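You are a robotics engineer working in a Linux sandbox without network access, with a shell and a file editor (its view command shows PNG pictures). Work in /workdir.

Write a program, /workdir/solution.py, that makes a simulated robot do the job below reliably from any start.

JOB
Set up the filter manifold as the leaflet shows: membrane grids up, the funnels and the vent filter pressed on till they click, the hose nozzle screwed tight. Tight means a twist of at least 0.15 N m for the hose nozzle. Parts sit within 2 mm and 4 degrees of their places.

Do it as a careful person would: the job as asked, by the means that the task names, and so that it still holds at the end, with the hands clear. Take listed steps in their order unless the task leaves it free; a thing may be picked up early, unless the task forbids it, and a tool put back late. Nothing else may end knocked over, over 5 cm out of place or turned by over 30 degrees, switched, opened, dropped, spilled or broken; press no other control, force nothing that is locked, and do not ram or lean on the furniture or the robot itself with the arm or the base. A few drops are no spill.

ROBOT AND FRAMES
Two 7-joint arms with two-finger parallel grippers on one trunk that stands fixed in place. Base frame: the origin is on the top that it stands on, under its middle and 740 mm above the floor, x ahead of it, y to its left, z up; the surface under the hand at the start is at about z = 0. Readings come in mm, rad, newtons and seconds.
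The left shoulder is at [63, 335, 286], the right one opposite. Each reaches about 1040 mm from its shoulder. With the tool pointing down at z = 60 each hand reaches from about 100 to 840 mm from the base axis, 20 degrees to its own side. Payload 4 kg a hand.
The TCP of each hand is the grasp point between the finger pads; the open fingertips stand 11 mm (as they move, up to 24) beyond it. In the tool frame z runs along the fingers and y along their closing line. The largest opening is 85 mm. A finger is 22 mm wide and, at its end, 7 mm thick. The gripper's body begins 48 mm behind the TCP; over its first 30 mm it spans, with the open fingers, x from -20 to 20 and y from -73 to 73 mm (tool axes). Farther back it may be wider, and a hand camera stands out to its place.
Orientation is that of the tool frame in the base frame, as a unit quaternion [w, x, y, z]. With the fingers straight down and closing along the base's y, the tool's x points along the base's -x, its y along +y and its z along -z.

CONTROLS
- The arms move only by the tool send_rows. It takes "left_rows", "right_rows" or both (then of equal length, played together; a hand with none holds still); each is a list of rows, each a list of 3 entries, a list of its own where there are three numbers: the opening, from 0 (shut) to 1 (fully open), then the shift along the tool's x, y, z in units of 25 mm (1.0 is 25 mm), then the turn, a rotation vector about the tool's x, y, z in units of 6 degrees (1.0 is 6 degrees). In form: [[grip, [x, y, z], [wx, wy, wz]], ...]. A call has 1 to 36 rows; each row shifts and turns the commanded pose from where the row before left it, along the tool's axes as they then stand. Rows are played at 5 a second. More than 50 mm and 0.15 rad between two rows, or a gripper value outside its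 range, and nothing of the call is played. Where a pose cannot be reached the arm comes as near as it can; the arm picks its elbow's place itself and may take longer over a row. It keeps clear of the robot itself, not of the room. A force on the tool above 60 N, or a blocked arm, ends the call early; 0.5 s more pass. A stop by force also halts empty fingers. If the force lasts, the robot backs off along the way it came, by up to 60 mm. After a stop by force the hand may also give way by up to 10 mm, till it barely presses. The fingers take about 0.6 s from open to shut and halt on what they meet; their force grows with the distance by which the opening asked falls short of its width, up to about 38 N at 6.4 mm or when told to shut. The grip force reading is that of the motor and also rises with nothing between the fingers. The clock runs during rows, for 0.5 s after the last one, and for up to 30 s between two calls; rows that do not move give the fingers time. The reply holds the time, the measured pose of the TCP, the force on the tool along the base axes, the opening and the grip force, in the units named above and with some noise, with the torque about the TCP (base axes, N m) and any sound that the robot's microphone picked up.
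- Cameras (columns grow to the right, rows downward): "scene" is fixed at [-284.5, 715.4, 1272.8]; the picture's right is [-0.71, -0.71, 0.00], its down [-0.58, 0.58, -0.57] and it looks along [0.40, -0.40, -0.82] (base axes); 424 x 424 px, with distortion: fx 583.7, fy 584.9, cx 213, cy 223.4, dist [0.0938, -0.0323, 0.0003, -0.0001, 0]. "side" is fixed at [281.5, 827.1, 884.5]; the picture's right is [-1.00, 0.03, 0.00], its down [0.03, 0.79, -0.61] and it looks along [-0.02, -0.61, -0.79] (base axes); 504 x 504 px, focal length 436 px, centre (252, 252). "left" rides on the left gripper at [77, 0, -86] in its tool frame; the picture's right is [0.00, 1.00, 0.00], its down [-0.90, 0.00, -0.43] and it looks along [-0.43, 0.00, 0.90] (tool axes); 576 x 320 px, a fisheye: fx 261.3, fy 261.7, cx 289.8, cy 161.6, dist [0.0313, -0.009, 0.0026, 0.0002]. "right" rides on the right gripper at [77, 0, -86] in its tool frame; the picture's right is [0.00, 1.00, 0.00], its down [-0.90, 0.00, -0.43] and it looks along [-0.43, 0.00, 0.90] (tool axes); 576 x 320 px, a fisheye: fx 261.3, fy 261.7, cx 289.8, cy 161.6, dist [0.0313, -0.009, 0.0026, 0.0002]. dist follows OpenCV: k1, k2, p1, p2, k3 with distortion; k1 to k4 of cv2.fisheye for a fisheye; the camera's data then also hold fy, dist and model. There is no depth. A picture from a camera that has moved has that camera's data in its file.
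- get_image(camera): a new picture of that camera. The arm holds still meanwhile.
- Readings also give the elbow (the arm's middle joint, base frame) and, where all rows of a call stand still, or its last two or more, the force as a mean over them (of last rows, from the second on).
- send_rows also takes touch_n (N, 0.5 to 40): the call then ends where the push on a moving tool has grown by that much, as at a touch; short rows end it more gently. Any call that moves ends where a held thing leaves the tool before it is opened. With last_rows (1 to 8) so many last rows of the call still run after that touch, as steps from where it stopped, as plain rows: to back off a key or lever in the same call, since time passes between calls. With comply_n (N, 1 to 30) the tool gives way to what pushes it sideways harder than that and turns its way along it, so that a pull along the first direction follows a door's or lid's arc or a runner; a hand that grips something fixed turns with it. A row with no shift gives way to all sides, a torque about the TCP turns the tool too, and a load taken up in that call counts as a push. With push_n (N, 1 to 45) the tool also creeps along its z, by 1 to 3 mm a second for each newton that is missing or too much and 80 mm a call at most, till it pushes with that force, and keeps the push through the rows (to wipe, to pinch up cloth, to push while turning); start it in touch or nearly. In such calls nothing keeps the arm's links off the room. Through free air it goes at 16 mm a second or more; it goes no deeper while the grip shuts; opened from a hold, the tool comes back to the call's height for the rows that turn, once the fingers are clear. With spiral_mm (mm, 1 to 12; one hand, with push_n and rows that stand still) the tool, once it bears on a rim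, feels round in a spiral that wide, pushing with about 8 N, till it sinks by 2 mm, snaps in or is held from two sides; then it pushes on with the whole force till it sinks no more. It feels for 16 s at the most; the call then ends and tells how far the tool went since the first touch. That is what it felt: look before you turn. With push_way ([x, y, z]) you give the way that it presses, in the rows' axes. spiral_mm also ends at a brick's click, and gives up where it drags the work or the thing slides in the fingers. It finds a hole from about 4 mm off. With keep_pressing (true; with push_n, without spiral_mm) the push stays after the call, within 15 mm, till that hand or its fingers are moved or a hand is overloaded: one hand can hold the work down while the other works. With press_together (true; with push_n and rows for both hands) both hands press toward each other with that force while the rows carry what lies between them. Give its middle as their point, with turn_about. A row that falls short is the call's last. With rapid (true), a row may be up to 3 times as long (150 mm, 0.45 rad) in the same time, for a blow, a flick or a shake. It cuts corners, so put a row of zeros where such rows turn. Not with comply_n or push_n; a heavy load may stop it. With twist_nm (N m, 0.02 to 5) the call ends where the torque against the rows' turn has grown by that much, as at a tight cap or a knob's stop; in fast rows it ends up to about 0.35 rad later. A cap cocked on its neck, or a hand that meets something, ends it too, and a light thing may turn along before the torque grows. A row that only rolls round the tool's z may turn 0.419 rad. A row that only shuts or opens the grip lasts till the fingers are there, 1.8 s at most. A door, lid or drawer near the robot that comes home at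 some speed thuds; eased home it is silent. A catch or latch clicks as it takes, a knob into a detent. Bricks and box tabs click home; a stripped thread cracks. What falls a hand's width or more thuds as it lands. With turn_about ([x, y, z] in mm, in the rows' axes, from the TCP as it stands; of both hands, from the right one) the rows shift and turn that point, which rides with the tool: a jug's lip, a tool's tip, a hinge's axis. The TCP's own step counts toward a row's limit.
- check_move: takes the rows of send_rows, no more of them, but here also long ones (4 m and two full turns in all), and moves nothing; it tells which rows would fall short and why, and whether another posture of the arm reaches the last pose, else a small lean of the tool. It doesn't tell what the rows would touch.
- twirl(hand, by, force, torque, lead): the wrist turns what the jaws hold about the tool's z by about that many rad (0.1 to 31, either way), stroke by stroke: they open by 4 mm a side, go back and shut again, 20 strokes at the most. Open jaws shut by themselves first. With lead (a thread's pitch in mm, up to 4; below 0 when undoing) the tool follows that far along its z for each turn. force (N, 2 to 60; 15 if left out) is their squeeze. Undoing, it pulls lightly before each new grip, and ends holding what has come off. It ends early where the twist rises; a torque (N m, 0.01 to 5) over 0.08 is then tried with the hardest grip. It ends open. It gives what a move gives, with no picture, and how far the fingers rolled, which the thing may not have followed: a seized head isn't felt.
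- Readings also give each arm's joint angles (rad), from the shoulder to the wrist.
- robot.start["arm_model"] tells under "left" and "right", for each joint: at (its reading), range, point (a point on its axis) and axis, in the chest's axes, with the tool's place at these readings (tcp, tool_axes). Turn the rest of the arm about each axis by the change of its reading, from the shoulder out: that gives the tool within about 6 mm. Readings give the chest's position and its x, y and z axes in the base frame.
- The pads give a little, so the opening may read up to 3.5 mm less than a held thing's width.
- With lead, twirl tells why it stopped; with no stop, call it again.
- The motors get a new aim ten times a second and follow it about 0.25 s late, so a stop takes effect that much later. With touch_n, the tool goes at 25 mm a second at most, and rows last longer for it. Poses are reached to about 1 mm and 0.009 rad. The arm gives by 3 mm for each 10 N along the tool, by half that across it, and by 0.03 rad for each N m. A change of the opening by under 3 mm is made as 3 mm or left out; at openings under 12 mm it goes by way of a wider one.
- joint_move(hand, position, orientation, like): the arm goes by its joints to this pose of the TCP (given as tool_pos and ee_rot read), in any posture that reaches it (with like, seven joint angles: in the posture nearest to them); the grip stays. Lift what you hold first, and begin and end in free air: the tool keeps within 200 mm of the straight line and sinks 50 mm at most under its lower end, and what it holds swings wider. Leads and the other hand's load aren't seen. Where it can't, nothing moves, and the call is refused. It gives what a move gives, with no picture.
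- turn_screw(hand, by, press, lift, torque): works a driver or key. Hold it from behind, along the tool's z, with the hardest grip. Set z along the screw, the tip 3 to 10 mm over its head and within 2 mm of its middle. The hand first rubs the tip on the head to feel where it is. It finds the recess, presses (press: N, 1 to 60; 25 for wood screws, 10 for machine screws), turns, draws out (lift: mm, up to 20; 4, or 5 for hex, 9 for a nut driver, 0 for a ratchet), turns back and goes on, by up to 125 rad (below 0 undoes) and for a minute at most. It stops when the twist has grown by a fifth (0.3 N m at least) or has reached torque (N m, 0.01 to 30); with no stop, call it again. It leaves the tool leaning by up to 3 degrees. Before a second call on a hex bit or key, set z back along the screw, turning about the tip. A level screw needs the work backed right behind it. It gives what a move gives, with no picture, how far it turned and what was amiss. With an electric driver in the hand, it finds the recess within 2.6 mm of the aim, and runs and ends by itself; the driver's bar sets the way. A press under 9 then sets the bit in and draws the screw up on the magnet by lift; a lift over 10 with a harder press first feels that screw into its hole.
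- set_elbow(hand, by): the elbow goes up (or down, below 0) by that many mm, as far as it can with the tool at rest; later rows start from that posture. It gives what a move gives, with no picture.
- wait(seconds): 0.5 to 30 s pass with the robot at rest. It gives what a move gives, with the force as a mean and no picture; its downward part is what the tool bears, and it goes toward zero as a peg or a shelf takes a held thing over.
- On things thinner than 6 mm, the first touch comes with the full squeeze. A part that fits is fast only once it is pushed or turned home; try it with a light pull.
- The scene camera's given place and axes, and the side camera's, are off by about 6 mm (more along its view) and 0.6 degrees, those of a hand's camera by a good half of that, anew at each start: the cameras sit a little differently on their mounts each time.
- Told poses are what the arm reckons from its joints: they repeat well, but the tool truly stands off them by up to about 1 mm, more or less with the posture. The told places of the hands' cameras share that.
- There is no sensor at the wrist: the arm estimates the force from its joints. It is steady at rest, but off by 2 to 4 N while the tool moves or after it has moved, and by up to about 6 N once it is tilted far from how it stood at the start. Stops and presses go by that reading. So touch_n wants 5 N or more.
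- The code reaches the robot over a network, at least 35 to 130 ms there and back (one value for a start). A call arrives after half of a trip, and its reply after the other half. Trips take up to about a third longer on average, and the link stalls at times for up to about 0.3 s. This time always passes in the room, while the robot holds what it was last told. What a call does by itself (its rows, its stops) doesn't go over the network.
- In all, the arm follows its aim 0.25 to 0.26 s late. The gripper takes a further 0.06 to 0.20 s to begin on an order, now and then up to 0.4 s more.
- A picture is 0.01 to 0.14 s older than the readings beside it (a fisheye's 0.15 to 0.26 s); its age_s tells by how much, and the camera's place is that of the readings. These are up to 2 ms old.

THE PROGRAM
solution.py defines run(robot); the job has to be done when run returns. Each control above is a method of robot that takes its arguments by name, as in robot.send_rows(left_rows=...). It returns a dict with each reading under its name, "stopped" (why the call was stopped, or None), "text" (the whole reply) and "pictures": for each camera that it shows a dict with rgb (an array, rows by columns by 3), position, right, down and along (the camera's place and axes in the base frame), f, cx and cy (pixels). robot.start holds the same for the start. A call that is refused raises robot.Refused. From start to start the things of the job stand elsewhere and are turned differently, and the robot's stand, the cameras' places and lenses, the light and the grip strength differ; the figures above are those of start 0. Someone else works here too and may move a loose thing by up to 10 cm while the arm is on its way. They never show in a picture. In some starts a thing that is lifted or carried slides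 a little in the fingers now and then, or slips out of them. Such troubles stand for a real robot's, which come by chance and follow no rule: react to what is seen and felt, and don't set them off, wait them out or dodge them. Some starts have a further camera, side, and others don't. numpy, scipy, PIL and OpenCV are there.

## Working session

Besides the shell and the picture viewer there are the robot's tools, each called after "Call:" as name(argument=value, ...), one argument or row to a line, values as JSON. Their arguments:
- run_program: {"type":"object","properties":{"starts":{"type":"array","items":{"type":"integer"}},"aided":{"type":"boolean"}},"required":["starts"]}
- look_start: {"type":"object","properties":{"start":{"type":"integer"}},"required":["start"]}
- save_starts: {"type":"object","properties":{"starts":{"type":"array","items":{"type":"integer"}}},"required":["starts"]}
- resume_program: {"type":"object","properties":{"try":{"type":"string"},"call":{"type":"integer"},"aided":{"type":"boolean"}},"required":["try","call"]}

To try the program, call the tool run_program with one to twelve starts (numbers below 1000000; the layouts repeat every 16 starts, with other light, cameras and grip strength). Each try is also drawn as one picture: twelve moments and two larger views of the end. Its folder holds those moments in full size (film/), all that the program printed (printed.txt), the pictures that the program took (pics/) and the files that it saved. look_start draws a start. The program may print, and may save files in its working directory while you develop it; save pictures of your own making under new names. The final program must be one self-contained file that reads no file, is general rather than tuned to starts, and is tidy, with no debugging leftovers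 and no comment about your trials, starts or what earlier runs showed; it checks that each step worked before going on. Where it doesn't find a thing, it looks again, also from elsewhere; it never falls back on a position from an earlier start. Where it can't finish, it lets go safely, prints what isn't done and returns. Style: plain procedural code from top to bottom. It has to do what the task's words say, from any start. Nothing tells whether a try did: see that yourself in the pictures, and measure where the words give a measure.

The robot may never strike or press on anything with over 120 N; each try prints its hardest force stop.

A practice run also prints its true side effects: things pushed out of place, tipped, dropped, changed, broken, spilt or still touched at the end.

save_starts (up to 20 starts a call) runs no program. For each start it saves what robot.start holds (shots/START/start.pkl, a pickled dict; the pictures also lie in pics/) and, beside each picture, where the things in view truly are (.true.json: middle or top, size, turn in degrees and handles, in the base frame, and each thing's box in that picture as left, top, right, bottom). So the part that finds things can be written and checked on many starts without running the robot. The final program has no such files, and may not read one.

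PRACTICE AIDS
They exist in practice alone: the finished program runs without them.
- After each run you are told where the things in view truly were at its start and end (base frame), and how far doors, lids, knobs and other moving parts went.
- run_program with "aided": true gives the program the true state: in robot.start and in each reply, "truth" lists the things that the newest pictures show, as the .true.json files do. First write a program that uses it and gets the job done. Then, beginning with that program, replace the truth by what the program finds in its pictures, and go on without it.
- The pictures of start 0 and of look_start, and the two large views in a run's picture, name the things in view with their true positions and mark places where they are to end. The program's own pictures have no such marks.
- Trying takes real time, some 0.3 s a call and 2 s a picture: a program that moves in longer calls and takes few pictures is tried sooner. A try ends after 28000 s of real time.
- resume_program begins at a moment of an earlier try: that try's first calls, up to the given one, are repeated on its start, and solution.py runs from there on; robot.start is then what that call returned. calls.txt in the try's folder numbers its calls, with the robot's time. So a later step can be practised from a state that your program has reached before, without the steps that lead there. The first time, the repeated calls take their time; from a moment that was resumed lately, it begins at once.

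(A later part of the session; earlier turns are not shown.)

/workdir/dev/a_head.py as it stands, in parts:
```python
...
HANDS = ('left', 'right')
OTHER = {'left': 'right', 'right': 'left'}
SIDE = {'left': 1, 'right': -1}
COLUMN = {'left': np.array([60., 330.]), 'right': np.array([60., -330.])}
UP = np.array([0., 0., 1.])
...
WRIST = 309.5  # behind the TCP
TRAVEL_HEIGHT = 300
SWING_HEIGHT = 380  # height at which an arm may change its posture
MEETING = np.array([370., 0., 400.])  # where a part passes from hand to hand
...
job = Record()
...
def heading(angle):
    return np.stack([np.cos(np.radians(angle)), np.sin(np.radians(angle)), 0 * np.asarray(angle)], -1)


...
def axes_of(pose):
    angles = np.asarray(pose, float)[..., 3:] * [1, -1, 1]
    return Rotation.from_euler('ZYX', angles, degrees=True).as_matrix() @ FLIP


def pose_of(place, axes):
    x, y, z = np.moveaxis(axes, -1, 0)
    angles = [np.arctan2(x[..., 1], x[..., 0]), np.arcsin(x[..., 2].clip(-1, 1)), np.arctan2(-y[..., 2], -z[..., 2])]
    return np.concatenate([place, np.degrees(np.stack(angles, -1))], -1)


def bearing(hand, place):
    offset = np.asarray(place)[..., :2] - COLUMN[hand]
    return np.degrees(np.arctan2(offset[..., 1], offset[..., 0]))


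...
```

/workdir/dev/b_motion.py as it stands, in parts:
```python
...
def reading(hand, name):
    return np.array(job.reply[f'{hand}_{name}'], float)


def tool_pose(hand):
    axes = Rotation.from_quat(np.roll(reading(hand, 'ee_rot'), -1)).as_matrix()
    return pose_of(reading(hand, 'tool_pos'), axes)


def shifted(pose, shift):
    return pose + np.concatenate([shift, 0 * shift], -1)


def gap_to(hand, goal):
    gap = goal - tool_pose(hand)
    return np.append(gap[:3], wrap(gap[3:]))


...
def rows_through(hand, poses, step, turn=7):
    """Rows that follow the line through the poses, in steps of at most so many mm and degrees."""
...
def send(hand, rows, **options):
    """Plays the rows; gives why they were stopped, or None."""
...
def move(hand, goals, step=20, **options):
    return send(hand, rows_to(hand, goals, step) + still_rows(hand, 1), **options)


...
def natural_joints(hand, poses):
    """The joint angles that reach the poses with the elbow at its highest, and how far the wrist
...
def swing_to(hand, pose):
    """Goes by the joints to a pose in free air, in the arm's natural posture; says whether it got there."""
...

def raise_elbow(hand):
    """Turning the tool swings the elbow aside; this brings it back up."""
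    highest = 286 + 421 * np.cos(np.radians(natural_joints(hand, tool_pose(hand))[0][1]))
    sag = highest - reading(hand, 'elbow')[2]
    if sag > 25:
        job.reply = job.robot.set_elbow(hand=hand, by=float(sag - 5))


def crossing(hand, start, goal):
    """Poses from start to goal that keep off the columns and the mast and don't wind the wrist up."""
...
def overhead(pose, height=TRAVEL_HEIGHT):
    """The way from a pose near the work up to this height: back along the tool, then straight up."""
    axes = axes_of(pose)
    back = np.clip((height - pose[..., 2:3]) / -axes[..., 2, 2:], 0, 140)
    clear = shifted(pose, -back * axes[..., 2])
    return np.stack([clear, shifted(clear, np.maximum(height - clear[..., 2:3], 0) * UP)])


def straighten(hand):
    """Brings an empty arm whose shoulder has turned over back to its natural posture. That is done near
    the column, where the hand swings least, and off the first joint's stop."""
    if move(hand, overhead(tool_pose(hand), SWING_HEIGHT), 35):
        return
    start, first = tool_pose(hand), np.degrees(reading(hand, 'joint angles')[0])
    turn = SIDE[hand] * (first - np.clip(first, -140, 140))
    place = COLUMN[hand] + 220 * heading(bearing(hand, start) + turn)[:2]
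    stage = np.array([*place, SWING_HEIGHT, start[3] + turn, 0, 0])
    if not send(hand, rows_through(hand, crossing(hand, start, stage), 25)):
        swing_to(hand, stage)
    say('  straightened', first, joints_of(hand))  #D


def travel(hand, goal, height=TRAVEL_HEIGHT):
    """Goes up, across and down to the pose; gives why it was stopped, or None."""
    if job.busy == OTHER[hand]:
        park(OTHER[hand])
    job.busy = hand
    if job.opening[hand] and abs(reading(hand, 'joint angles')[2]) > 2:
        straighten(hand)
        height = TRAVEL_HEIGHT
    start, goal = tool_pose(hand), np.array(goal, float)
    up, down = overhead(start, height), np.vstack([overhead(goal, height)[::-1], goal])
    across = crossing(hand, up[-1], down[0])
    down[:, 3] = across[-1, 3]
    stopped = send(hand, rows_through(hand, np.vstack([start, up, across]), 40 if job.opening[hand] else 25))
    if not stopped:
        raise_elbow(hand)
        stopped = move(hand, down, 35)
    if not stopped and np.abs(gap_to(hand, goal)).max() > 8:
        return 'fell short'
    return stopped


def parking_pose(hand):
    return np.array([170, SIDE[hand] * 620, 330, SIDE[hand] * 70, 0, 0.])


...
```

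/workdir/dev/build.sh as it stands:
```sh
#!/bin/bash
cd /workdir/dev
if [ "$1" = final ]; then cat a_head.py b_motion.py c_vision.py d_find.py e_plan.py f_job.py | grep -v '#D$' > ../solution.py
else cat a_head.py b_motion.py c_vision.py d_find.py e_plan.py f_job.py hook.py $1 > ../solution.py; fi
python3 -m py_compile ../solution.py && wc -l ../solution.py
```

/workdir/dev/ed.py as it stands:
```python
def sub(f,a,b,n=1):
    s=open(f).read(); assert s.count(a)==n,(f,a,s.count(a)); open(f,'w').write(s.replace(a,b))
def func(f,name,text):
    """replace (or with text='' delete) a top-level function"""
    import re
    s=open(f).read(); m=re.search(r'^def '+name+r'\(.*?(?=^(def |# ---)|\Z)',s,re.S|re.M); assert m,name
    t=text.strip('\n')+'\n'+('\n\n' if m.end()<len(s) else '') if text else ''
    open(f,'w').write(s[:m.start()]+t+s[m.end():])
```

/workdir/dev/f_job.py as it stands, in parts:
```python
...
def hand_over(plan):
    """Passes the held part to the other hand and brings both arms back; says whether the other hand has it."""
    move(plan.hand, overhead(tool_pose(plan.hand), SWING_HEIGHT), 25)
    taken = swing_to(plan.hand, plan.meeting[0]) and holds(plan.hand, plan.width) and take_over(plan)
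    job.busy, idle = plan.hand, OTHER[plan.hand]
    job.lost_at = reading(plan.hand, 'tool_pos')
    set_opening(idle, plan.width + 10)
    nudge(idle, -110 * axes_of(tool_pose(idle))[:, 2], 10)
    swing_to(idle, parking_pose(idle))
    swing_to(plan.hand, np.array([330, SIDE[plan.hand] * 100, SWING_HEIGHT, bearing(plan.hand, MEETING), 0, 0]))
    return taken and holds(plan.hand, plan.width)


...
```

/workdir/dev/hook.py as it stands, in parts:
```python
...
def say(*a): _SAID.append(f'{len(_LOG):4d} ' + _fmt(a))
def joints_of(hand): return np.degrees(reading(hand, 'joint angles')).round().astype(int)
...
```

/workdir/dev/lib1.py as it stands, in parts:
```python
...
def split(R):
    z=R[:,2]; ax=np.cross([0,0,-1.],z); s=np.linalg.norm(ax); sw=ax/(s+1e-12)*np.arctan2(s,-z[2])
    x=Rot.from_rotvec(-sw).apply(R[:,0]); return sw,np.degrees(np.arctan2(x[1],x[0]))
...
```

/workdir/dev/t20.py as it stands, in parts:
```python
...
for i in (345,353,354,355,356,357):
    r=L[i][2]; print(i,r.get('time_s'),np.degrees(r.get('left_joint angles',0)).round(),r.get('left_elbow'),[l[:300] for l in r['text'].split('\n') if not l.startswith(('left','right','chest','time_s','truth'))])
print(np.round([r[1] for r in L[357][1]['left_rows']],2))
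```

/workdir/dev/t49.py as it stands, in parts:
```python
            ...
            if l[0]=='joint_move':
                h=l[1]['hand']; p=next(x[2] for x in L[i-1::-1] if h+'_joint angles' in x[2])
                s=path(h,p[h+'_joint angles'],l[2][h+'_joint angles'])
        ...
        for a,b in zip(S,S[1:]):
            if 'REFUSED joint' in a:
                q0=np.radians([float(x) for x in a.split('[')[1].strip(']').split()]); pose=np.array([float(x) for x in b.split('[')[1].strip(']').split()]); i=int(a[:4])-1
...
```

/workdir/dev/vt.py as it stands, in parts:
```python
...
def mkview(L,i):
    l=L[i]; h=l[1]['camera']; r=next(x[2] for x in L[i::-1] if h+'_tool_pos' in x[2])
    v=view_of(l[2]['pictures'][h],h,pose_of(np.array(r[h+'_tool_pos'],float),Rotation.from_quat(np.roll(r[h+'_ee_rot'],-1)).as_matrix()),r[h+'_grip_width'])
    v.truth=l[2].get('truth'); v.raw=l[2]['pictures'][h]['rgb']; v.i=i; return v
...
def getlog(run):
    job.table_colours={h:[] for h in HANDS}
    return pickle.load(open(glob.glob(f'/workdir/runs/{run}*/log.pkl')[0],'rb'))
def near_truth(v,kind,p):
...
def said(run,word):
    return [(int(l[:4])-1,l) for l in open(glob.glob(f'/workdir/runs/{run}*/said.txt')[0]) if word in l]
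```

```bash
cd /workdir/dev && grep -A1 -H "REFUSED joint" /workdir/runs/02*/said.txt | cut -c1-420 | head -40
```

```text
/workdir/runs/021_start55/said.txt:   7   REFUSED joint_move it found no way there; nothing moved [175 16 -175 106 -1 90 16]
/workdir/runs/021_start55/said.txt:   7   REFUSED joint_move it found no way there; nothing moved [175 16 -175 106 -1 90 16]
/workdir/runs/021_start55/said.txt:   7   REFUSED joint_move it found no way there; nothing moved [175 16 -175 106 -1 90 16]
/workdir/runs/021_start55/said.txt:   7   REFUSED joint_move it found no way there; nothing moved [175 16 -175 106 -1 90 16]
/workdir/runs/021_start55/said.txt:   7   REFUSED joint_move it found no way there; nothing moved [175 16 -175 106 -1 90 16]
--
/workdir/runs/022_start55/said.txt:   6   REFUSED joint_move it found no way there; nothing moved [175 16 -175 106 -1 90 16]
/workdir/runs/022_start55/said.txt:   7   REFUSED joint_move it found no way there; nothing moved [175 16 -175 106 -1 90 16]
--
/workdir/runs/023_start55/said.txt:   4   REFUSED joint_move it found no way there; nothing moved [161 13 -163 104 4 89 6]
/workdir/runs/023_start55/said.txt-   4   swing refused [237.5 460.0 380.0 28.5 0.00 0.00]
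--
/workdir/runs/023_start55/said.txt:   6   REFUSED joint_move it found no way there; nothing moved [153 14 -154 104 6 89 3]
/workdir/runs/023_start55/said.txt-   6   swing refused [178.3 515.5 380.0 49.8 0.00 0.00]
--
/workdir/runs/024_start53/said.txt: 297   REFUSED joint_move it found no way there; nothing moved [25 24 143 105 -14 94 29]
/workdir/runs/024_start53/said.txt- 297   swing refused [77.7 549.3 380.0 89.9 0.00 0.00]
--
/workdir/runs/024_start53/said.txt: 331   REFUSED joint_move it found no way there; nothing moved [62 26 141 105 -16 95 20]
/workdir/runs/024_start53/said.txt- 331   swing refused [223.4 477.3 380.0 60.2 0.00 0.00]
--
/workdir/runs/024_start58/said.txt: 311   REFUSED joint_move it found no way there; nothing moved [-76 14 -154 104 6 89 -19]
/workdir/runs/024_start58/said.txt- 311   swing refused [120.0 -118.4 380.0 59.9 0.00 0.00]
--
/workdir/runs/024_start58/said.txt: 364   REFUSED joint_move it found no way there; nothing moved [-66 15 -148 104 7 89 22]
/workdir/runs/024_start58/said.txt- 364   swing refused [114.5 -116.8 380.0 105.1 0.00 0.00]
--
/workdir/runs/024_start58/said.txt: 559   REFUSED joint_move it found no way there; nothing moved [-76 13 -155 103 6 89 -5]
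/workdir/runs/024_start58/said.txt- 559   swing refused [112.4 116.3 380.0 -74.8 0.00 0.00]
--
/workdir/runs/024_start59/said.txt: 538   REFUSED joint_move it found no way there; nothing moved [-76 14 -151 104 6 89 29]
/workdir/runs/024_start59/said.txt- 538   swing refused [136.1 123.6 380.0 -105.3 0.00 0.00]
--
/workdir/runs/024_start59/said.txt: 615   REFUSED joint_move it found no way there; nothing moved [-70 14 -152 103 6 89 -113]
/workdir/runs/024_start59/said.txt- 615   swing refused [111.8 116.2 380.0 29.9 0.00 0.00]
--
/workdir/runs/025_start60/said.txt: 586   REFUSED joint_move it found no way there; nothing moved [-36 -6 -31 98 -3 87 36]
/workdir/runs/025_start60/said.txt- 586   swing refused [370.0 -21.1 400.0 -180.0 -30.0 -90.0]
--
/workdir/runs/025_start61/said.txt: 134   REFUSED joint_move it found no way there; nothing moved [-1 0 -10 123 -76 61 -114]
```

```bash
cd /workdir/dev && export OMP_NUM_THREADS=1 OPENBLAS_NUM_THREADS=1 && python3 - <<'E'
s=open('t49.py').read()
s=s.replace("if 'REFUSED joint' in a:","if 'REFUSED joint' in a and 'swing refused' in b:")
open('t49.py','w').write(s)
E
python3 t49.py 023 024 025 026 027 2>&1 | tail -60
```

```text
024_start58 558 REFUSED dip 49 off 50 [ -76.   13. -155.  103.    6.   89.   -5.] [ 76. -13.  -0. 104.  -0.  89.  -1.]
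024_start59 41 ok dip 50 off 51 [ -87.   14. -153.  103.    6.   89.  130.] dt 7.5
024_start59 371 ok dip 52 off 52 [ -61.   16. -144.  103.    9.   89. -128.] dt 7.1
024_start59 562 ok dip 51 off 51 [ -64.   15. -145.  103.    9.   89.  -82.] dt 7.2
024_start59 643 ok dip 52 off 53 [ -80.   17. -139.  103.   12.   89.  -91.] dt 6.8
024_start59 537 REFUSED dip 49 off 50 [ -76.   14. -151.  104.    6.   89.   29.] [ 70. -13.  -0. 104.  -0.  89.  36.]
024_start59 614 REFUSED dip 49 off 50 [ -70.   14. -152.  103.    6.   89. -113.] [  76.  -13.   -0.  104.   -0.   89. -106.]
025_start60 39 ok dip 51 off 51 [ -93.   14. -153.  103.    7.   89.  129.] dt 7.5
025_start60 116 ok dip 0 off 126 [-20.  -1.  49. 103.   1.  78.  -1.] dt 3.4
025_start60 125 ok dip 0 off 121 [ -1.  11.   3.  89. -51.  97. 119.] dt 6.8
025_start60 175 ok dip 28 off 120 [-21.  13. -69.  88.   5.  96.  39.] dt 7.1
025_start60 189 ok dip 33 off 101 [   7.    3.    3.  129.  -85.   66. -110.] dt 9.4
025_start60 618 ok dip 56 off 149 [ 20.  22. -45.  72.  16.  92. -63.] dt 9.4
025_start60 620 ok dip 40 off 92 [-31.  -1.  38. 103.   1.  78.  -1.] dt 4.6
025_start60 629 ok dip 37 off 82 [-15.  24.   6. 126. -73. 103.  92.] dt 5.4
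025_start60 630 ok dip 53 off 138 [ -5.  23.  -7. 131. -93.  88.   4.] dt 5.8
025_start60 585 REFUSED dip 34 off 75 [-36.  -6. -31.  98.  -3.  87.  36.] [ -0.  22.  -0. 129. -90.  90. -89.]
025_start61 97 ok dip 58 off 62 [ 51.  21. 146. 105. -12.  93.  83.] dt 9.9
025_start61 121 ok dip 46 off 137 [-54.   5.   6.  89.  11.  88.   4.] dt 5.4
025_start61 123 ok dip 8 off 105 [-23.  -1.  47. 103.   1.  78.  -1.] dt 6.3
025_start61 191 ok dip 56 off 140 [ 34.  29. -32.  59.  15.  96. -61.] dt 6.0
025_start61 193 ok dip 36 off 96 [-36.  -0.  34. 103.   0.  78.  -0.] dt 5.1
025_start61 202 ok dip 33 off 85 [-14.  23.   5. 121. -72. 102.  -3.] dt 4.4
025_start61 203 ok dip 51 off 120 [ -5.  23.  -7. 125. -86.  87.  87.] dt 5.5
025_start61 381 ok dip 46 off 74 [-0. -1.  3. 94.  0. 87.  3.] dt 5.1
025_start61 383 ok dip 31 off 95 [-59.   0.  10. 102.  -0.  78.  -1.] dt 5.6
025_start61 397 ok dip 28 off 85 [-12.  24.   6. 116. -70. 103.  -6.] dt 4.3
025_start61 398 ok dip 49 off 112 [ -3.  23.  -5. 121. -82.  88. -96.] dt 8.9
025_start61 446 ok dip 50 off 50 [ -99.   14. -150.  103.    7.   89.  -22.] dt 7.5
025_start61 603 ok dip 0 off 148 [-48.  -0.  21. 103.   0.  78.  -0.] dt 8.0
025_start61 617 ok dip 0 off 145 [ 19. -29.   5. 128. -53.  43. 125.] dt 7.0
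025_start61 133 REFUSED dip 24 off 79 [  -1.    0.  -10.  123.  -76.   61. -114.] [40.  6.  0. 87. -0. 87.  6.]
025_start61 617 REFUSED dip 9 off 83 [  20.  -15.   -9.  130.  -74.   24. -132.] [40.  6. -0. 87.  0. 87.  6.]
025_start62 39 ok dip 51 off 52 [ -88.   14. -153.  104.    7.   89.  129.] dt 7.4
025_start62 343 ok dip 40 off 88 [  0.  18.  -4. 114. -74.  85.  -2.] dt 4.7
025_start62 430 ok dip 32 off 112 [ -6.  -2. -36.  96.   4.  98.  30.] dt 5.0
025_start62 444 ok dip 48 off 110 [ -3.  21.  -6. 122. -83.  86. -11.] dt 5.3
025_start63 39 ok dip 50 off 51 [ -84.   14. -153.  103.    6.   89.  130.] dt 7.5
025_start63 99 ok dip 2 off 112 [-31.  -1.  38. 103.   1.  78.  -1.] dt 7.8
025_start63 109 ok dip 1 off 106 [-16.  -3.  -4. 111. -60.  85. 140.] dt 7.8
025_start63 157 ok dip 39 off 86 [-21.  23. -11.  70.  18. 111.  30.] dt 8.2
025_start63 159 ok dip 0 off 161 [-45.  -0.  24. 103.   0.  78.  -0.] dt 4.0
025_start63 172 ok dip 0 off 157 [  30.  -26.    2.  115.  -26.   47. -111.] dt 6.4
025_start63 252 ok dip 33 off 124 [ 12.   8. -47.  94.  12. 110.  12.] dt 5.1
025_start63 264 ok dip 39 off 90 [ -2.  16.  -6. 116. -76.  82.  -5.] dt 4.6
025_start63 369 ok dip 22 off 113 [-17.  12.  15.  81.  11.  92.  -5.] dt 5.8
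025_start63 371 ok dip 0 off 160 [  7.  -5.  73. 104.   5.  77.  -5.] dt 4.0
025_start63 385 ok dip 0 off 158 [ 29. -22.   3. 110. -26.  53. -97.] dt 5.7
025_start63 482 ok dip 52 off 130 [ 24.  15. -32.  78.   8.  89. -55.] dt 8.5
025_start63 496 ok dip 37 off 84 [-14.  23.   6. 126. -74. 102.  92.] dt 5.5
025_start63 109 REFUSED dip 21 off 65 [   4.    0.   -4.  118.  -68.   64. -139.] [40.  6. -0. 87.  0. 87.  6.]
025_start63 496 REFUSED dip 52 off 133 [ -3.  23.  -6. 129. -91.  88.   2.] [40.  6.  0. 87. -0. 87.  6.]
026_start64 40 ok dip 50 off 51 [ -83.   14. -153.  104.    6.   89.  130.] dt 7.5
027_start62 39 ok dip 50 off 51 [ -90.   14. -154.  104.    6.   89.  130.] dt 7.5
027_start62 117 ok dip 50 off 50 [ -96.   15. -147.  103.    8.   89.  -23.] dt 7.3
027_start62 137 ok dip 53 off 54 [-114.   20. -133.  103.   14.   91.  -21.] dt 6.6
027_start62 155 ok dip 40 off 69 [ 47.  19. -19.  73.  17.  80. -53.] dt 8.2
027_start62 157 ok dip 0 off 128 [-61.  -0.   8. 102.  -0.  77.  -0.] dt 3.5
027_start62 171 ok dip 0 off 122 [  0.   9.   4.  91. -52.  96.  88.] dt 5.2
027_start62 131 REFUSED dip 49 off 50 [-100.   14. -151.  104.    7.   88.  -22.] [ 44. -13.   0. 104.  -0.  89. -14.]
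```

```bash
cd /workdir/dev && export OMP_NUM_THREADS=1 OPENBLAS_NUM_THREADS=1 && cat > t50.py <<'E'
from vt import *
out=[]
for run in ['024','025','027']:
    for d in sorted(glob.glob(f'/workdir/runs/{run}*')):
        r=d.split('/')[-1]; L=getlog(r)
        S=open(d+'/said.txt').read().split('\n')
        for a,b in zip(S,S[1:]):
            if 'REFUSED joint' in a and 'swing refused' in b:
                q0=np.radians([float(x) for x in a.split('[')[1].strip(']').split()]); pose=[float(x) for x in b.split('[')[1].strip(']').split()]; i=int(a[:4])-1
                rep=next(x[2] for x in L[i::-1] if 'left_joint angles' in x[2])
                h=next(h for h in HANDS if np.abs(np.array(rep[h+'_joint angles'])-q0).max()<.03)
                o=OTHER[h]
                print(r,i,h,np.round(rep[h+'_tool_pos']),rep[h+'_grip_width'],'other',np.round(rep[o+'_tool_pos']),np.degrees(rep[o+'_joint angles']).round())
                out.append((h,[list(map(float,rep[h+'_'+k])) for k in ('tool_pos','ee_rot','joint angles')],pose))
open('/tmp/cases.txt','w').write(repr(out))
E
python3 t50.py; cat x_jm.py | head -30
```

```text
024_start53 296 left [ 78. 549. 381.] 26.5 other [ 171. -620.  331.] [-32.  -1.  37. 103.   1.  77.  -1.]
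024_start53 330 left [223. 477. 379.] 26.7 other [ 171. -620.  331.] [-32.  -1.  37. 103.   1.  77.  -1.]
024_start58 310 right [ 120. -119.  380.] 28.0 other [169. 620. 331.] [ -2.  -3.  67. 103.   2.  78.  -2.]
024_start58 363 right [ 114. -118.  379.] 26.3 other [170. 620. 330.] [ 23. -13.  80. 103.  13.  79. -16.]
024_start58 558 left [114. 116. 381.] 56.0 other [ 170. -620.  330.] [ 31. -22.  77. 103.  22.  83. -28.]
024_start59 537 left [136. 123. 379.] 54.7 other [ 170. -620.  330.] [ 21. -12.  79. 104.  12.  79. -14.]
024_start59 614 left [110. 116. 380.] 54.4 other [ 171. -619.  330.] [-30.  -1.  39. 103.   1.  78.  -1.]
025_start60 585 right [ 328. -330.  380.] 39.2 other [170. 620. 330.] [ 13.  -6.  78. 104.   6.  78.  -6.]
025_start61 133 right [370. -19. 401.] 36.0 other [170. 620. 330.] [-39.  -1.  30. 103.   0.  78.  -1.]
025_start61 617 left [363.  18. 406.] 56.3 other [ 170. -620.  330.] [-54.   0.  16. 102.   0.  78.  -0.]
025_start63 109 left [368.  22. 402.] 27.6 other [ 170. -620.  330.] [-45.  -0.  24. 103.   0.  78.  -0.]
025_start63 496 right [371. -13. 401.] 47.5 other [170. 620. 330.] [-56.   0.  13. 102.  -0.  78.   0.]
027_start62 131 right [ 217. -176.  379.] 85.2 other [171. 620. 330.] [  9.  -4.  75. 103.   5.  78.  -5.]

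def swing_to(hand, pose):
    like = np.radians(natural_joints(hand, pose)[0])
    quaternion = np.roll(Rotation.from_matrix(axes_of(pose)).as_quat(), 1)
    t = job.reply['time_s']
    try:
        job.reply = job.robot.joint_move(hand=hand, position=pose[:3].tolist(), orientation=quaternion.tolist(), like=like.tolist())
    except job.robot.Refused as e:
        print('refused', e)
    print(hand, _fmt(np.degrees(like)), joints_of(hand), _fmt(tool_pose(hand)), job.reply['time_s'] - t, [l for l in job.reply['text'].split('\n') if not l.startswith(('left', 'right', 'chest', 'time_s', 'truth'))])

def _run(robot):
    vars(job).update(robot=robot, reply=robot.start, busy='right', clicked=False, things=[], stands=[], refused=[],
                     opening={'left': 40, 'right': 54}, mount={hand: np.zeros(6) for hand in HANDS}, lost_at=np.zeros(3))
    print(joints_of('left'), joints_of('right'))
    swing_to('left', tool_pose('left'))
    swing_to('right', tool_pose('right'))
    def pose(y, side, roll):
        z = np.array([0, -side, 0.]); x = np.array([np.sin(np.radians(roll)), 0, np.cos(np.radians(roll))])
        return pose_of(np.array([380, y, 360.]), np.stack([x, np.cross(z, x), z], 1))
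    swing_to('left', pose(20, 1, 45))
    set_opening('left', 40)
    swing_to('right', pose(-100, -1, -45))
    set_opening('right', 54)
    look('right'); look('left'); robot.get_image(camera='scene')
    for y in (-50, -30, -20, -10, 0, 10):
        print(move('right', pose(y, -1, -45), 5, touch_n=10), _fmt(tool_pose('right')), _fmt(tool_pose('left')), joints_of('right'), joints_of('left'), [l for l in job.reply['text'].split('\n') if not l.startswith(('left', 'right', 'chest', 'time_s', 'truth'))])
    look('right'); robot.get_image(camera='scene')
    move('right', pose(-100, -1, -45))
    swing_to('right', np.array([300, -250, 330, 0, 0, 0.]))
```

```bash
cd /workdir/dev && export OMP_NUM_THREADS=1 OPENBLAS_NUM_THREADS=1 && cat > x_sw.py <<E

CASES = $(cat /tmp/cases.txt)
def _run(robot):
    vars(job).update(robot=robot, reply=robot.start, busy='right', clicked=False, things=[], stands=[], refused=[],
                     opening={hand: 85 for hand in HANDS}, mount={hand: np.zeros(6) for hand in HANDS}, lost_at=np.zeros(3))
    for h in HANDS: swing_to(h, parking_pose(h))
    def go(h, st):
        for k in range(4):
            try:
                job.reply = robot.joint_move(hand=h, position=st[0], orientation=st[1], like=st[2])
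                if np.abs(reading(h, 'joint angles') - st[2]).max() < .15: return True
            except robot.Refused: pass
            swing_to(h, np.array([330 - 20 * k, SIDE[h] * (330 - 60 * k), 480 - 30 * k, 0, 0, 0.]))
        return False
    for n in (0, 2, 4, 5, 7, 8, 9, 10, 11, 12):
        h, st, pose = CASES[n]; pose = np.array(pose); res = ''
        if not go(h, st): print(n, 'cannot set up', joints_of(h)); swing_to(h, parking_pose(h)); continue
        for off in ((0, 0, 0), (0, 0, -50), (0, 0, 50), (40, 0, 0), (0, 40 * SIDE[h], 0), (0, 0, -80)):
            ok = swing_to(h, shifted(pose, np.array(off, float)))
            res += '+' if ok else '-'
            if ok and not go(h, st): res += '!'; break
        print(n, h, np.degrees(st[2]).round(), res)
        swing_to(h, parking_pose(h)) or swing_to(h, shifted(parking_pose(h), 50 * UP))
E
./build.sh x_sw.py
```

```text
1753 ../solution.py
```

Call:
run_program(
  starts=[0],
  aided=true,
)

```text
start 0: the program ran to its end; ended at 1219 s after 172 calls; force stops 0; side effects: none; picture: runs/028_start0/film.png
truly, at the start (base frame, mm): steel manifold middle [212.0, 106.0, 51.0], turned -93.0 degrees; rubber bung middle [181.0, 366.0, 15.0], turned -91.0 degrees; rubber bung middle [202.0, 434.0, 15.0], turned -68.0 degrees; rubber bung middle [270.0, 481.0, 15.0], turned -84.0 degrees; filter base middle [402.0, 492.0, 28.0], turned -53.0 degrees; filter base middle [441.0, 440.0, 28.0], turned -53.0 degrees; filter base middle [480.0, 388.0, 28.0], turned -53.0 degrees; membrane disc middle [353.0, -172.0, 25.0], turned -91.0 degrees; membrane disc middle [352.0, -237.0, 25.0], turned -91.0 degrees; membrane disc middle [350.0, -302.0, 25.0], turned -91.0 degrees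; filter funnel middle [160.0, -166.0, 34.0], turned -100.0 degrees; filter funnel middle [152.0, -256.0, 34.0], turned -108.0 degrees; filter funnel middle [252.0, -345.0, 34.0], turned -59.0 degrees; vent filter middle [254.0, 607.0, 28.0], turned -58.0 degrees; hose nozzle middle [352.0, -100.0, 21.0], turned -120.0 degrees; drying block middle [441.0, 440.0, 13.0], turned -53.0 degrees
truly, at the end (base frame, mm): steel manifold middle [212.0, 106.0, 51.0], turned -93.0 degrees; rubber bung middle [181.0, 366.0, 15.0], turned -91.0 degrees; rubber bung middle [202.0, 434.0, 15.0], turned -68.0 degrees; rubber bung middle [270.0, 481.0, 15.0], turned -84.0 degrees; filter base middle [402.0, 492.0, 28.0], turned -53.0 degrees; filter base middle [441.0, 440.0, 28.0], turned -53.0 degrees; filter base middle [480.0, 388.0, 28.0], turned -53.0 degrees; membrane disc middle [353.0, -172.0, 25.0], turned -91.0 degrees; membrane disc middle [352.0, -237.0, 25.0], turned -91.0 degrees; membrane disc middle [350.0, -302.0, 25.0], turned -91.0 degrees; filter funnel middle [160.0, -166.0, 34.0], turned -100.0 degrees; filter funnel middle [152.0, -256.0, 34.0], turned -108.0 degrees; filter funnel middle [252.0, -345.0, 34.0], turned -59.0 degrees; vent filter middle [254.0, 607.0, 28.0], turned -58.0 degrees; hose nozzle middle [352.0, -100.0, 21.0], turned -120.0 degrees; vent block middle [254.0, 607.0, 9.0], turned -58.0 degrees
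0 left [ 25.  24. 143. 105. -14.  94.  29.] ++++++
2 right [ -76.   14. -154.  104.    6.   89.  -19.] ++++++
4 left [ -76.   13. -155.  103.    6.   89.   -5.] ++++++
5 left [ -76.   14. -151.  104.    6.   89.   29.] ++++++
7 right [-36.  -6. -31.  98.  -3.  87.  36.] ++++++
8 right [  -1.   -0.  -10.  123.  -76.   61. -114.] ++++++
9 left [  20.  -15.   -9.  130.  -74.   24. -132.] ++++++
10 left [   4.    0.   -4.  118.  -68.   64. -139.] ++++++
11 right [ -3.  23.  -6. 129. -91.  88.   2.] ++++++
12 right [-100.   14. -151.  104.    7.   88.  -22.] ++++++
calls 173 pics 0 cpu 1
```

```bash
cd /workdir/dev && export OMP_NUM_THREADS=1 OPENBLAS_NUM_THREADS=1 && sed -n 128,137p ../runs/025_start61/calls.txt | cut -c1-200; sed -n 105,112p ../runs/025_start63/calls.txt | cut -c1-200; cat > x_sw2.py <<'E'

def _run(robot):
    vars(job).update(robot=robot, reply=robot.start, busy='right', clicked=False, things=[], stands=[], refused=[],
                     opening={hand: 0 for hand in HANDS}, mount={hand: np.zeros(6) for hand in HANDS}, lost_at=np.zeros(3))
    h = min(HANDS, key=lambda h: abs(reading(h, 'tool_pos')[1]))
    st = [reading(h, k).tolist() for k in ('tool_pos', 'ee_rot', 'joint angles')]
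    pose = np.array([330, SIDE[h] * 100, SWING_HEIGHT, bearing(h, MEETING), 0, 0])
    print(h, joints_of(h), reading(h, 'grip_width'))
    for off in ((0, 0, 0), (0, 0, 0), (0, 0, -50), (0, 0, 50), (40, 0, 0), (-40, 0, 0), (0, 60 * SIDE[h], 0), (0, 0, 100), (0, 0, 0)):
        ok = swing_to(h, shifted(pose, np.array(off, float)))
        print(off, ok)
        if ok:
            try: job.reply = robot.joint_move(hand=h, position=st[0], orientation=st[1], like=st[2])
            except robot.Refused: print('no way back'); move(h, pose_of(np.array(st[0]), Rotation.from_quat(np.roll(st[1], -1)).as_matrix()))
            print(joints_of(h))
E
./build.sh x_sw2.py
```

```text
128 259.7 s send_rows
129 260.7 s send_rows
130 262.4 s send_rows
131 263.6 s send_rows
132 266.8 s send_rows
133 270.9 s joint_move
134 275.1 s send_rows
135 276.1 s send_rows
136 277.1 s send_rows
137 278.4 s send_rows
105 253.0 s send_rows
106 254.4 s send_rows
107 255.7 s send_rows
108 258.9 s send_rows
109 266.7 s joint_move
110 274.6 s send_rows
111 275.6 s send_rows
112 275.7 s get_image
1745 ../solution.py
```

Call:
resume_program(
  try="025_start61",
  call=133,
  aided=true,
)

```text
start 61: the program ran to its end; ended at 289 s after 10 calls; force stops 0; side effects: mf vent is still touched; picture: runs/029_start61/film.png
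truly, at the start (base frame, mm): steel manifold middle [259.0, 212.0, 51.0], turned -95.0 degrees; rubber bung middle [258.0, 469.0, 15.0], turned -117.0 degrees; rubber bung middle [123.0, 439.0, 15.0], turned -104.0 degrees; rubber bung middle [185.0, 603.0, 15.0], turned -96.0 degrees; filter base middle [328.0, 649.0, 28.0], turned -72.0 degrees; filter base middle [348.0, 588.0, 28.0], turned -72.0 degrees; filter base middle [368.0, 526.0, 28.0], turned -72.0 degrees; membrane disc middle [388.0, -59.0, 25.0], turned -100.0 degrees; membrane disc middle [376.0, -123.0, 25.0], turned -100.0 degrees; membrane disc middle [365.0, -187.0, 25.0], turned -100.0 degrees; filter funnel middle [109.0, -8.0, 34.0], turned -81.0 degrees; filter funnel middle [160.0, -112.0, 34.0], turned -88.0 degrees; filter funnel middle [296.0, -272.0, 34.0], turned -71.0 degrees; vent filter middle [97.0, 669.0, 28.0], turned -107.0 degrees; hose nozzle middle [408.0, 138.0, 21.0], turned -82.0 degrees; leaflet middle [568.0, 139.0, 133.0], turned -87.0 degrees
truly, at the end (base frame, mm): steel manifold middle [259.0, 212.0, 51.0], turned -95.0 degrees; rubber bung middle [258.0, 469.0, 15.0], turned -117.0 degrees; rubber bung middle [123.0, 439.0, 15.0], turned -104.0 degrees; rubber bung middle [186.0, 603.0, 15.0], turned -96.0 degrees; filter base middle [328.0, 649.0, 28.0], turned -72.0 degrees; filter base middle [348.0, 588.0, 28.0], turned -72.0 degrees; filter base middle [368.0, 526.0, 28.0], turned -72.0 degrees; membrane disc middle [388.0, -59.0, 25.0], turned -100.0 degrees; membrane disc middle [376.0, -123.0, 25.0], turned -100.0 degrees; membrane disc middle [365.0, -187.0, 25.0], turned -100.0 degrees; filter funnel middle [109.0, -8.0, 34.0], turned -81.0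 degrees; filter funnel middle [160.0, -112.0, 34.0], turned -88.0 degrees; filter funnel middle [296.0, -272.0, 34.0], turned -71.0 degrees; vent filter middle [374.0, 0.0, 392.0], turned 156.0 degrees; hose nozzle middle [246.0, 47.0, 94.0], turned -179.0 degrees; vent block middle [97.0, 669.0, 9.0], turned -107.0 degrees
right [  -1    0  -10  123  -76   61 -114] 36.0
(0, 0, 0) False
(0, 0, 0) False
(0, 0, -50) False
(0, 0, 50) False
(40, 0, 0) False
(-40, 0, 0) True
[   2    0   -6  123  -76   61 -114]
(0, -60, 0) False
(0, 0, 100) False
(0, 0, 0) False
calls 3 pics 0 cpu 0
```

Call:
resume_program(
  try="025_start63",
  call=109,
  aided=true,
)

```text
start 63: the program ran to its end; ended at 286 s after 10 calls; force stops 0; side effects: mf nozzle is still touched; picture: runs/030_start63/film.png
truly, at the start (base frame, mm): steel manifold middle [207.0, 110.0, 51.0], turned -84.0 degrees; rubber bung middle [260.0, 361.0, 15.0], turned -78.0 degrees; rubber bung middle [284.0, 458.0, 15.0], turned -67.0 degrees; rubber bung middle [282.0, 538.0, 15.0], turned -53.0 degrees; filter base middle [373.0, 476.0, 28.0], turned -92.0 degrees; filter base middle [370.0, 411.0, 28.0], turned -92.0 degrees; filter base middle [367.0, 346.0, 28.0], turned -92.0 degrees; membrane disc middle [464.0, -184.0, 25.0], turned -125.0 degrees; membrane disc middle [427.0, -237.0, 25.0], turned -125.0 degrees; membrane disc middle [390.0, -290.0, 25.0], turned -125.0 degrees; filter funnel middle [271.0, -160.0, 34.0], turned -87.0 degrees; filter funnel middle [160.0, -204.0, 34.0], turned -56.0 degrees; filter funnel middle [205.0, -335.0, 34.0], turned -65.0 degrees; vent filter middle [130.0, 499.0, 28.0], turned -79.0 degrees; hose nozzle middle [397.0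, -31.0, 21.0], turned -85.0 degrees; leaflet middle [552.0, 169.0, 133.0], turned -85.0 degrees
truly, at the end (base frame, mm): steel manifold middle [207.0, 110.0, 51.0], turned -84.0 degrees; rubber bung middle [260.0, 361.0, 15.0], turned -78.0 degrees; rubber bung middle [284.0, 458.0, 15.0], turned -67.0 degrees; rubber bung middle [282.0, 538.0, 15.0], turned -53.0 degrees; filter base middle [373.0, 476.0, 28.0], turned -92.0 degrees; filter base middle [370.0, 411.0, 28.0], turned -92.0 degrees; filter base middle [367.0, 346.0, 28.0], turned -92.0 degrees; membrane disc middle [464.0, -184.0, 25.0], turned -125.0 degrees; membrane disc middle [427.0, -237.0, 25.0], turned -125.0 degrees; membrane disc middle [390.0, -290.0, 25.0], turned -125.0 degrees; filter funnel middle [271.0, -160.0, 34.0], turned -87.0 degrees; filter funnel middle [160.0, -204.0, 34.0], turned -56.0 degrees; filter funnel middle [205.0, -335.0, 34.0], turned -65.0 degrees; vent filter middle [130.0, 499.0, 28.0], turned -79.0 degrees; hose nozzle middle [365.0, 15.0, 397.0], turned 19.0 degrees; leaflet middle [552.0, 169.0, 133.0], turned -85.0 degrees
left [   4    0   -4  118  -68   64 -139] 27.6
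(0, 0, 0) False
(0, 0, 0) False
(0, 0, -50) False
(0, 0, 50) False
(40, 0, 0) False
(-40, 0, 0) True
[   8    0    0  118  -68   64 -139]
(0, 60, 0) False
(0, 0, 100) False
(0, 0, 0) False
calls 3 pics 0 cpu 0
```

```bash
cd /workdir/dev && export OMP_NUM_THREADS=1 OPENBLAS_NUM_THREADS=1 && python3 - <<'E'
s=open('x_sw2.py').read()
s=s.replace("    print(h, joints_of(h), reading","    if abs(st[2][2]) > 2: pose = tool_pose(h)\n    print(h, joints_of(h), reading")
s=s.replace("((0, 0, 0), (0, 0, 0), (0, 0, -50), (0, 0, 50), (40, 0, 0), (-40, 0, 0), (0, 60 * SIDE[h], 0), (0, 0, 100), (0, 0, 0))","((0, 0, 0), (0, 0, -50), (0, 0, 50), (40, 0, 0), (-40, 0, 0), (0, 40, 0), (0, -40, 0), (0, 0, 100))")
open('x_sw2.py','w').write(s)
E
./build.sh x_sw2.py; sed -n 306,313p ../runs/024_start58/calls.txt; sed -n 292,299p ../runs/024_start53/calls.txt;  sed -n 128,135p ../runs/027_start62/calls.txt
```

```text
1746 ../solution.py
306 555.6 s send_rows
307 557.5 s send_rows
308 560.4 s send_rows
309 563.3 s send_rows
310 567.2 s send_rows
311 569.6 s send_rows
312 571.2 s send_rows
313 571.2 s get_image
292 525.5 s send_rows
293 526.9 s send_rows
294 530.0 s send_rows
295 532.7 s send_rows
296 534.3 s send_rows
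297 539.3 s send_rows
298 541.4 s set_elbow
299 543.0 s send_rows
128 267.8 s send_rows
129 268.7 s send_rows
130 268.7 s get_image
131 272.1 s send_rows
132 274.2 s set_elbow
133 275.1 s send_rows
134 275.2 s get_image
135 291.4 s send_rows
```

Call:
resume_program(
  try="024_start58",
  call=310,
  aided=true,
)

```text
start 58: the program ran to its end; ended at 568 s after 8 calls; force stops 0; side effects: mf bung0 is still touched; picture: runs/031_start58/film.png
truly, at the start (base frame, mm): steel manifold middle [217.0, 5.0, 51.0], turned -88.0 degrees; rubber bung middle [233.0, 267.0, 15.0], turned -67.0 degrees; rubber bung middle [195.0, 333.0, 15.0], turned -106.0 degrees; rubber bung middle [230.0, 392.0, 15.0], turned -90.0 degrees; filter base middle [325.0, 450.0, 28.0], turned -64.0 degrees; filter base middle [353.0, 391.0, 28.0], turned -64.0 degrees; filter base middle [381.0, 333.0, 28.0], turned -64.0 degrees; membrane disc middle [355.0, -292.0, 25.0], turned -76.0 degrees; membrane disc middle [371.0, -355.0, 25.0], turned -76.0 degrees; membrane disc middle [387.0, -418.0, 25.0], turned -76.0 degrees; filter funnel middle [348.0, -166.0, 34.0], turned -93.0 degrees; filter funnel middle [205.0, -258.0, 34.0], turned -99.0 degrees; filter funnel middle [179.0, -358.0, 34.0], turned -120.0 degrees; vent filter middle [217.0, 455.0, 28.0], turned -79.0 degrees; hose nozzle middle [396.0, -93.0, 21.0], turned -95.0 degrees; leaflet middle [555.0, -37.0, 133.0], turned -83.0 degrees
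truly, at the end (base frame, mm): steel manifold middle [217.0, 5.0, 51.0], turned -88.0 degrees; rubber bung middle [121.0, -119.0, 351.0], turned -69.0 degrees; rubber bung middle [195.0, 333.0, 15.0], turned -106.0 degrees; rubber bung middle [230.0, 392.0, 15.0], turned -90.0 degrees; filter base middle [325.0, 450.0, 28.0], turned -64.0 degrees; filter base middle [353.0, 391.0, 28.0], turned -64.0 degrees; filter base middle [381.0, 333.0, 28.0], turned -64.0 degrees; membrane disc middle [355.0, -292.0, 25.0], turned -76.0 degrees; membrane disc middle [371.0, -355.0, 25.0], turned -76.0 degrees; membrane disc middle [387.0, -418.0, 25.0], turned -76.0 degrees; filter funnel middle [348.0, -166.0, 34.0], turned -93.0 degrees; filter funnel middle [205.0, -258.0, 34.0], turned -99.0 degrees; filter funnel middle [179.0, -358.0, 34.0], turned -120.0 degrees; vent filter middle [210.0, 170.0, 86.0], turned 114.0 degrees; hose nozzle middle [223.0, -160.0, 89.0], turned -36.0 degrees; vent block middle [217.0, 455.0, 9.0], turned -79.0 degrees
right [ -76   14 -154  104    6   89  -19] 28.0
(0, 0, 0) False
(0, 0, -50) False
(0, 0, 50) False
(40, 0, 0) False
(-40, 0, 0) False
(0, 40, 0) False
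(0, -40, 0) False
(0, 0, 100) False
calls 1 pics 0 cpu 0
```

```bash
cd /workdir/dev && export OMP_NUM_THREADS=1 OPENBLAS_NUM_THREADS=1 && cat > /tmp/e1.py <<'E'
from ed import *
func('b_motion.py','swing_to','''def swing_to(hand, pose):
    """Goes by the joints to a pose in free air, in the arm's natural posture; says whether it got there.
    Where the robot finds no way, it goes by a place nearby."""
    for shift in np.array([[0, 0, 0], [-40, 0, 0], [-70, 0, 30]]):
        near = shifted(pose, shift)
        turn = np.roll(Rotation.from_matrix(axes_of(near)).as_quat(), 1)
        try:
            job.reply = job.robot.joint_move(hand=hand, position=near[:3].tolist(), orientation=turn.tolist(),
                                             like=np.radians(natural_joints(hand, near)[0]).tolist())
        except job.robot.Refused:
            say('  swing refused', near)  #D
            continue
        return not (job.reply['stopped'] or shift.any() and move(hand, pose))
    return False
''')
func('b_motion.py','straighten','''def straighten(hand):
    """Brings an arm whose shoulder has wound up back to its natural posture. That is done where the upper
    arm stands upright, since the hand hardly swings there."""
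    say('  straighten', joints_of(hand), job.opening[hand])  #D
    if move(hand, overhead(tool_pose(hand)), 35):
        return
    start = tool_pose(hand)
    swing = bearing(hand, start[:3] - WRIST * axes_of(start)[:, 2])
    turn = np.clip(swing, -60, 60) - swing
    stage = np.array([*COLUMN[hand] + 298 * heading(swing + turn)[:2], TRAVEL_HEIGHT, start[3] + turn, 0, 0])
    if not send(hand, rows_through(hand, crossing(hand, start, stage), 25)):
        say('  staged', joints_of(hand), gap_to(hand, stage))  #D
        raise_elbow(hand, 5)
        say('  raised', joints_of(hand))  #D
        swing_to(hand, stage)
    say('  straightened', joints_of(hand))  #D
''')
sub('b_motion.py','def raise_elbow(hand):','def raise_elbow(hand, allowed=25):')
sub('b_motion.py','''    if sag > 25:
        job.reply = job.robot.set_elbow(hand=hand, by=float(sag - 5))''','''    if sag > allowed:
        job.reply = job.robot.set_elbow(hand=hand, by=float(sag - allowed / 5))''')
sub('b_motion.py','''    if job.opening[hand] and abs(reading(hand, 'joint angles')[2]) > 2:
        straighten(hand)
''','''    first, _, third = np.degrees(reading(hand, 'joint angles')[:3])
    ahead = first + SIDE[hand] * (bearing(hand, tool_pose(hand)) - bearing(hand, goal))
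    if max(abs(first), abs(ahead)) > 150 or job.opening[hand] and abs(third) > 115:
        straighten(hand)
''')
sub('f_job.py',"np.array([330, SIDE[plan.hand] * 100, SWING_HEIGHT,","np.array([290, SIDE[plan.hand] * 100, SWING_HEIGHT,")
E
PYTHONPATH=. python3 /tmp/e1.py; cat > x_sw3.py <<'E'

def _run(robot):
    vars(job).update(robot=robot, reply=robot.start, busy='right', clicked=False, things=[], stands=[], refused=[],
                     opening={hand: 0 if reading0(robot, hand) < 70 else 85 for hand in HANDS}, mount={hand: np.zeros(6) for hand in HANDS}, lost_at=np.zeros(3))
    h = max(HANDS, key=lambda h: abs(reading(h, 'joint angles')[2]))
    straighten(h)
    print('\n'.join(_SAID))
def reading0(robot, hand): return robot.start[hand + '_grip_width']
E
./build.sh x_sw3.py; cat x_unw.py; sed -n 385,400p ../runs/025_start60/calls.txt; grep -n "^ 3[89][0-9]\|^ 40[0-9]" ../runs/025_start60/said.txt | cut -c1-200
```

```text
1748 ../solution.py

def _run(robot):
    vars(job).update(robot=robot, reply=robot.start, busy='left', clicked=False, things=[], stands=[], refused=[],
                     opening={'left': 0, 'right': 85}, mount={hand: np.zeros(6) for hand in HANDS}, lost_at=np.zeros(3))
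    def jm(hand, pose, like):
        turn = np.roll(Rotation.from_matrix(axes_of(pose)).as_quat(), 1)
        try:
            job.reply = robot.joint_move(hand=hand, position=pose[:3].tolist(), orientation=turn.tolist(), like=np.radians(like).tolist())
            print('ok', hand, pose.round(), 'like', np.round(like), '->', joints_of(hand), job.reply['stopped'], job.reply['text'][:100].replace('\n', ' ') * 0)
        except robot.Refused as e: print('refused', hand, pose.round(), 'like', np.round(like), joints_of(hand), str(e)[:260])
    job.reply = robot.wait(seconds=0.5)

    def st(t, hand): print(t, tool_pose(hand).round(), joints_of(hand), natural_joints(hand, tool_pose(hand))[0].round())
    def el(hand, by): job.reply = robot.set_elbow(hand=hand, by=by); st(f'elbow {by}', hand)

    straighten('left'); st('straight', 'left')
    for hand, goal in (('right', [286, 505, 120, 60, 32, 0]), ('right', [300, -110, 320, 0, 8, 0]), ('right', [64, 144, 307, 19, 32, 0]), ('right', [300, -330, 320, 0, 8, 0]), ('right', [250, 200, 320, 100, -30, 0]), ('right', [270, -540, 320, 0, 8, 0]), ('right', [250, 200, 320, 0, 0, 0]), ('right', [130, -600, 320, -70, 8, 0])):
        print(travel(hand, goal)); st('went', hand)
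    print(*_SAID, sep='\n')
385 826.3 s send_rows
386 829.3 s send_rows
387 832.3 s send_rows
388 833.2 s set_elbow
389 834.0 s send_rows
390 834.9 s send_rows
391 835.8 s set_elbow
392 836.6 s send_rows
393 837.5 s send_rows
394 838.4 s set_elbow
395 839.2 s send_rows
396 840.0 s send_rows
397 841.0 s set_elbow
398 841.8 s send_rows
399 846.0 s send_rows
400 847.9 s set_elbow
110: 380   seat [-0.06 0.23 0.05] 0.27 0.96 err [-1.6 0.30 0.00] tilt 0 0
111: 380 filter base 0 direct left 0.00 [318.0 236.0 53.9 0.00 0.00 -0.00] 0.56 t 813.1
112: 383   sight filter base [318.7 236.1 4.9] [0.74 0.15 -0.08] 0.83 err [-0.30 0.10 -0.10] tilt 0 0
113: 386   shut 47.6 44.4 [-0.40 0.80 1.9]
114: 387   carry 150
115: 390   CARRY fell short [-47.4 -252.7 -40.2 -41.8 0.08 0.11] [175 -43 94 117 47 68 -68]
116: 390   carry 100
117: 393   CARRY fell short [-48.9 -250.3 -40.8 -71.2 -0.38 0.45] [175 -42 95 117 46 67 -67]
118: 393   carry 100
119: 396   CARRY fell short [-50.0 -248.5 -41.7 -11.2 -0.49 0.41] [176 -42 95 116 46 67 -67]
120: 396   carry 100
121: 399   CARRY fell short [-50.6 -246.2 -43.1 -100.8 -0.70 0.71] [175 -43 94 116 47 68 -67]
122: 399   PUT DOWN [358.0 184.0 5.0] True 0.00
123: 409   lowered [0.04 0.15 0.72 0.23 -0.00 -0.11] [0.90 -0.20 1.7] True False
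```

Call:
resume_program(
  try="024_start58",
  call=310,
  aided=true,
)

```text
start 58: the program ran to its end; ended at 577 s after 3 calls; force stops 0; side effects: mf bung0 is still touched; picture: runs/032_start58/film.png
truly, at the start (base frame, mm): steel manifold middle [217.0, 5.0, 51.0], turned -88.0 degrees; rubber bung middle [233.0, 267.0, 15.0], turned -67.0 degrees; rubber bung middle [195.0, 333.0, 15.0], turned -106.0 degrees; rubber bung middle [230.0, 392.0, 15.0], turned -90.0 degrees; filter base middle [325.0, 450.0, 28.0], turned -64.0 degrees; filter base middle [353.0, 391.0, 28.0], turned -64.0 degrees; filter base middle [381.0, 333.0, 28.0], turned -64.0 degrees; membrane disc middle [355.0, -292.0, 25.0], turned -76.0 degrees; membrane disc middle [371.0, -355.0, 25.0], turned -76.0 degrees; membrane disc middle [387.0, -418.0, 25.0], turned -76.0 degrees; filter funnel middle [348.0, -166.0, 34.0], turned -93.0 degrees; filter funnel middle [205.0, -258.0, 34.0], turned -99.0 degrees; filter funnel middle [179.0, -358.0, 34.0], turned -120.0 degrees; vent filter middle [217.0, 455.0, 28.0], turned -79.0 degrees; hose nozzle middle [396.0, -93.0, 21.0], turned -95.0 degrees; leaflet middle [555.0, -37.0, 133.0], turned -83.0 degrees
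truly, at the end (base frame, mm): steel manifold middle [217.0, 5.0, 51.0], turned -88.0 degrees; rubber bung middle [209.0, -72.0, 273.0], turned -84.0 degrees; rubber bung middle [195.0, 333.0, 15.0], turned -106.0 degrees; rubber bung middle [230.0, 392.0, 15.0], turned -90.0 degrees; filter base middle [325.0, 450.0, 28.0], turned -64.0 degrees; filter base middle [353.0, 391.0, 28.0], turned -64.0 degrees; filter base middle [381.0, 333.0, 28.0], turned -64.0 degrees; membrane disc middle [355.0, -292.0, 25.0], turned -76.0 degrees; membrane disc middle [371.0, -355.0, 25.0], turned -76.0 degrees; membrane disc middle [387.0, -418.0, 25.0], turned -76.0 degrees; filter funnel middle [348.0, -166.0, 34.0], turned -93.0 degrees; filter funnel middle [205.0, -258.0, 34.0], turned -99.0 degrees; filter funnel middle [179.0, -358.0, 34.0], turned -120.0 degrees; vent filter middle [210.0, 170.0, 86.0], turned 114.0 degrees; hose nozzle middle [223.0, -160.0, 89.0], turned -36.0 degrees; vent block middle [217.0, 455.0, 9.0], turned -79.0 degrees
   1   straighten [-76 14 -154 104 6 89 -19] 0
   3   staged [-82 -1 -136 107 -1 72 -9] [-0.10 0.18 0.00 0.08 0.26 0.02]
   3   raised [-82 -1 -136 107 -1 72 -9]
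   4   straightened [20 1 -40 107 1 72 -15]
calls 4 pics 0 cpu 0
```

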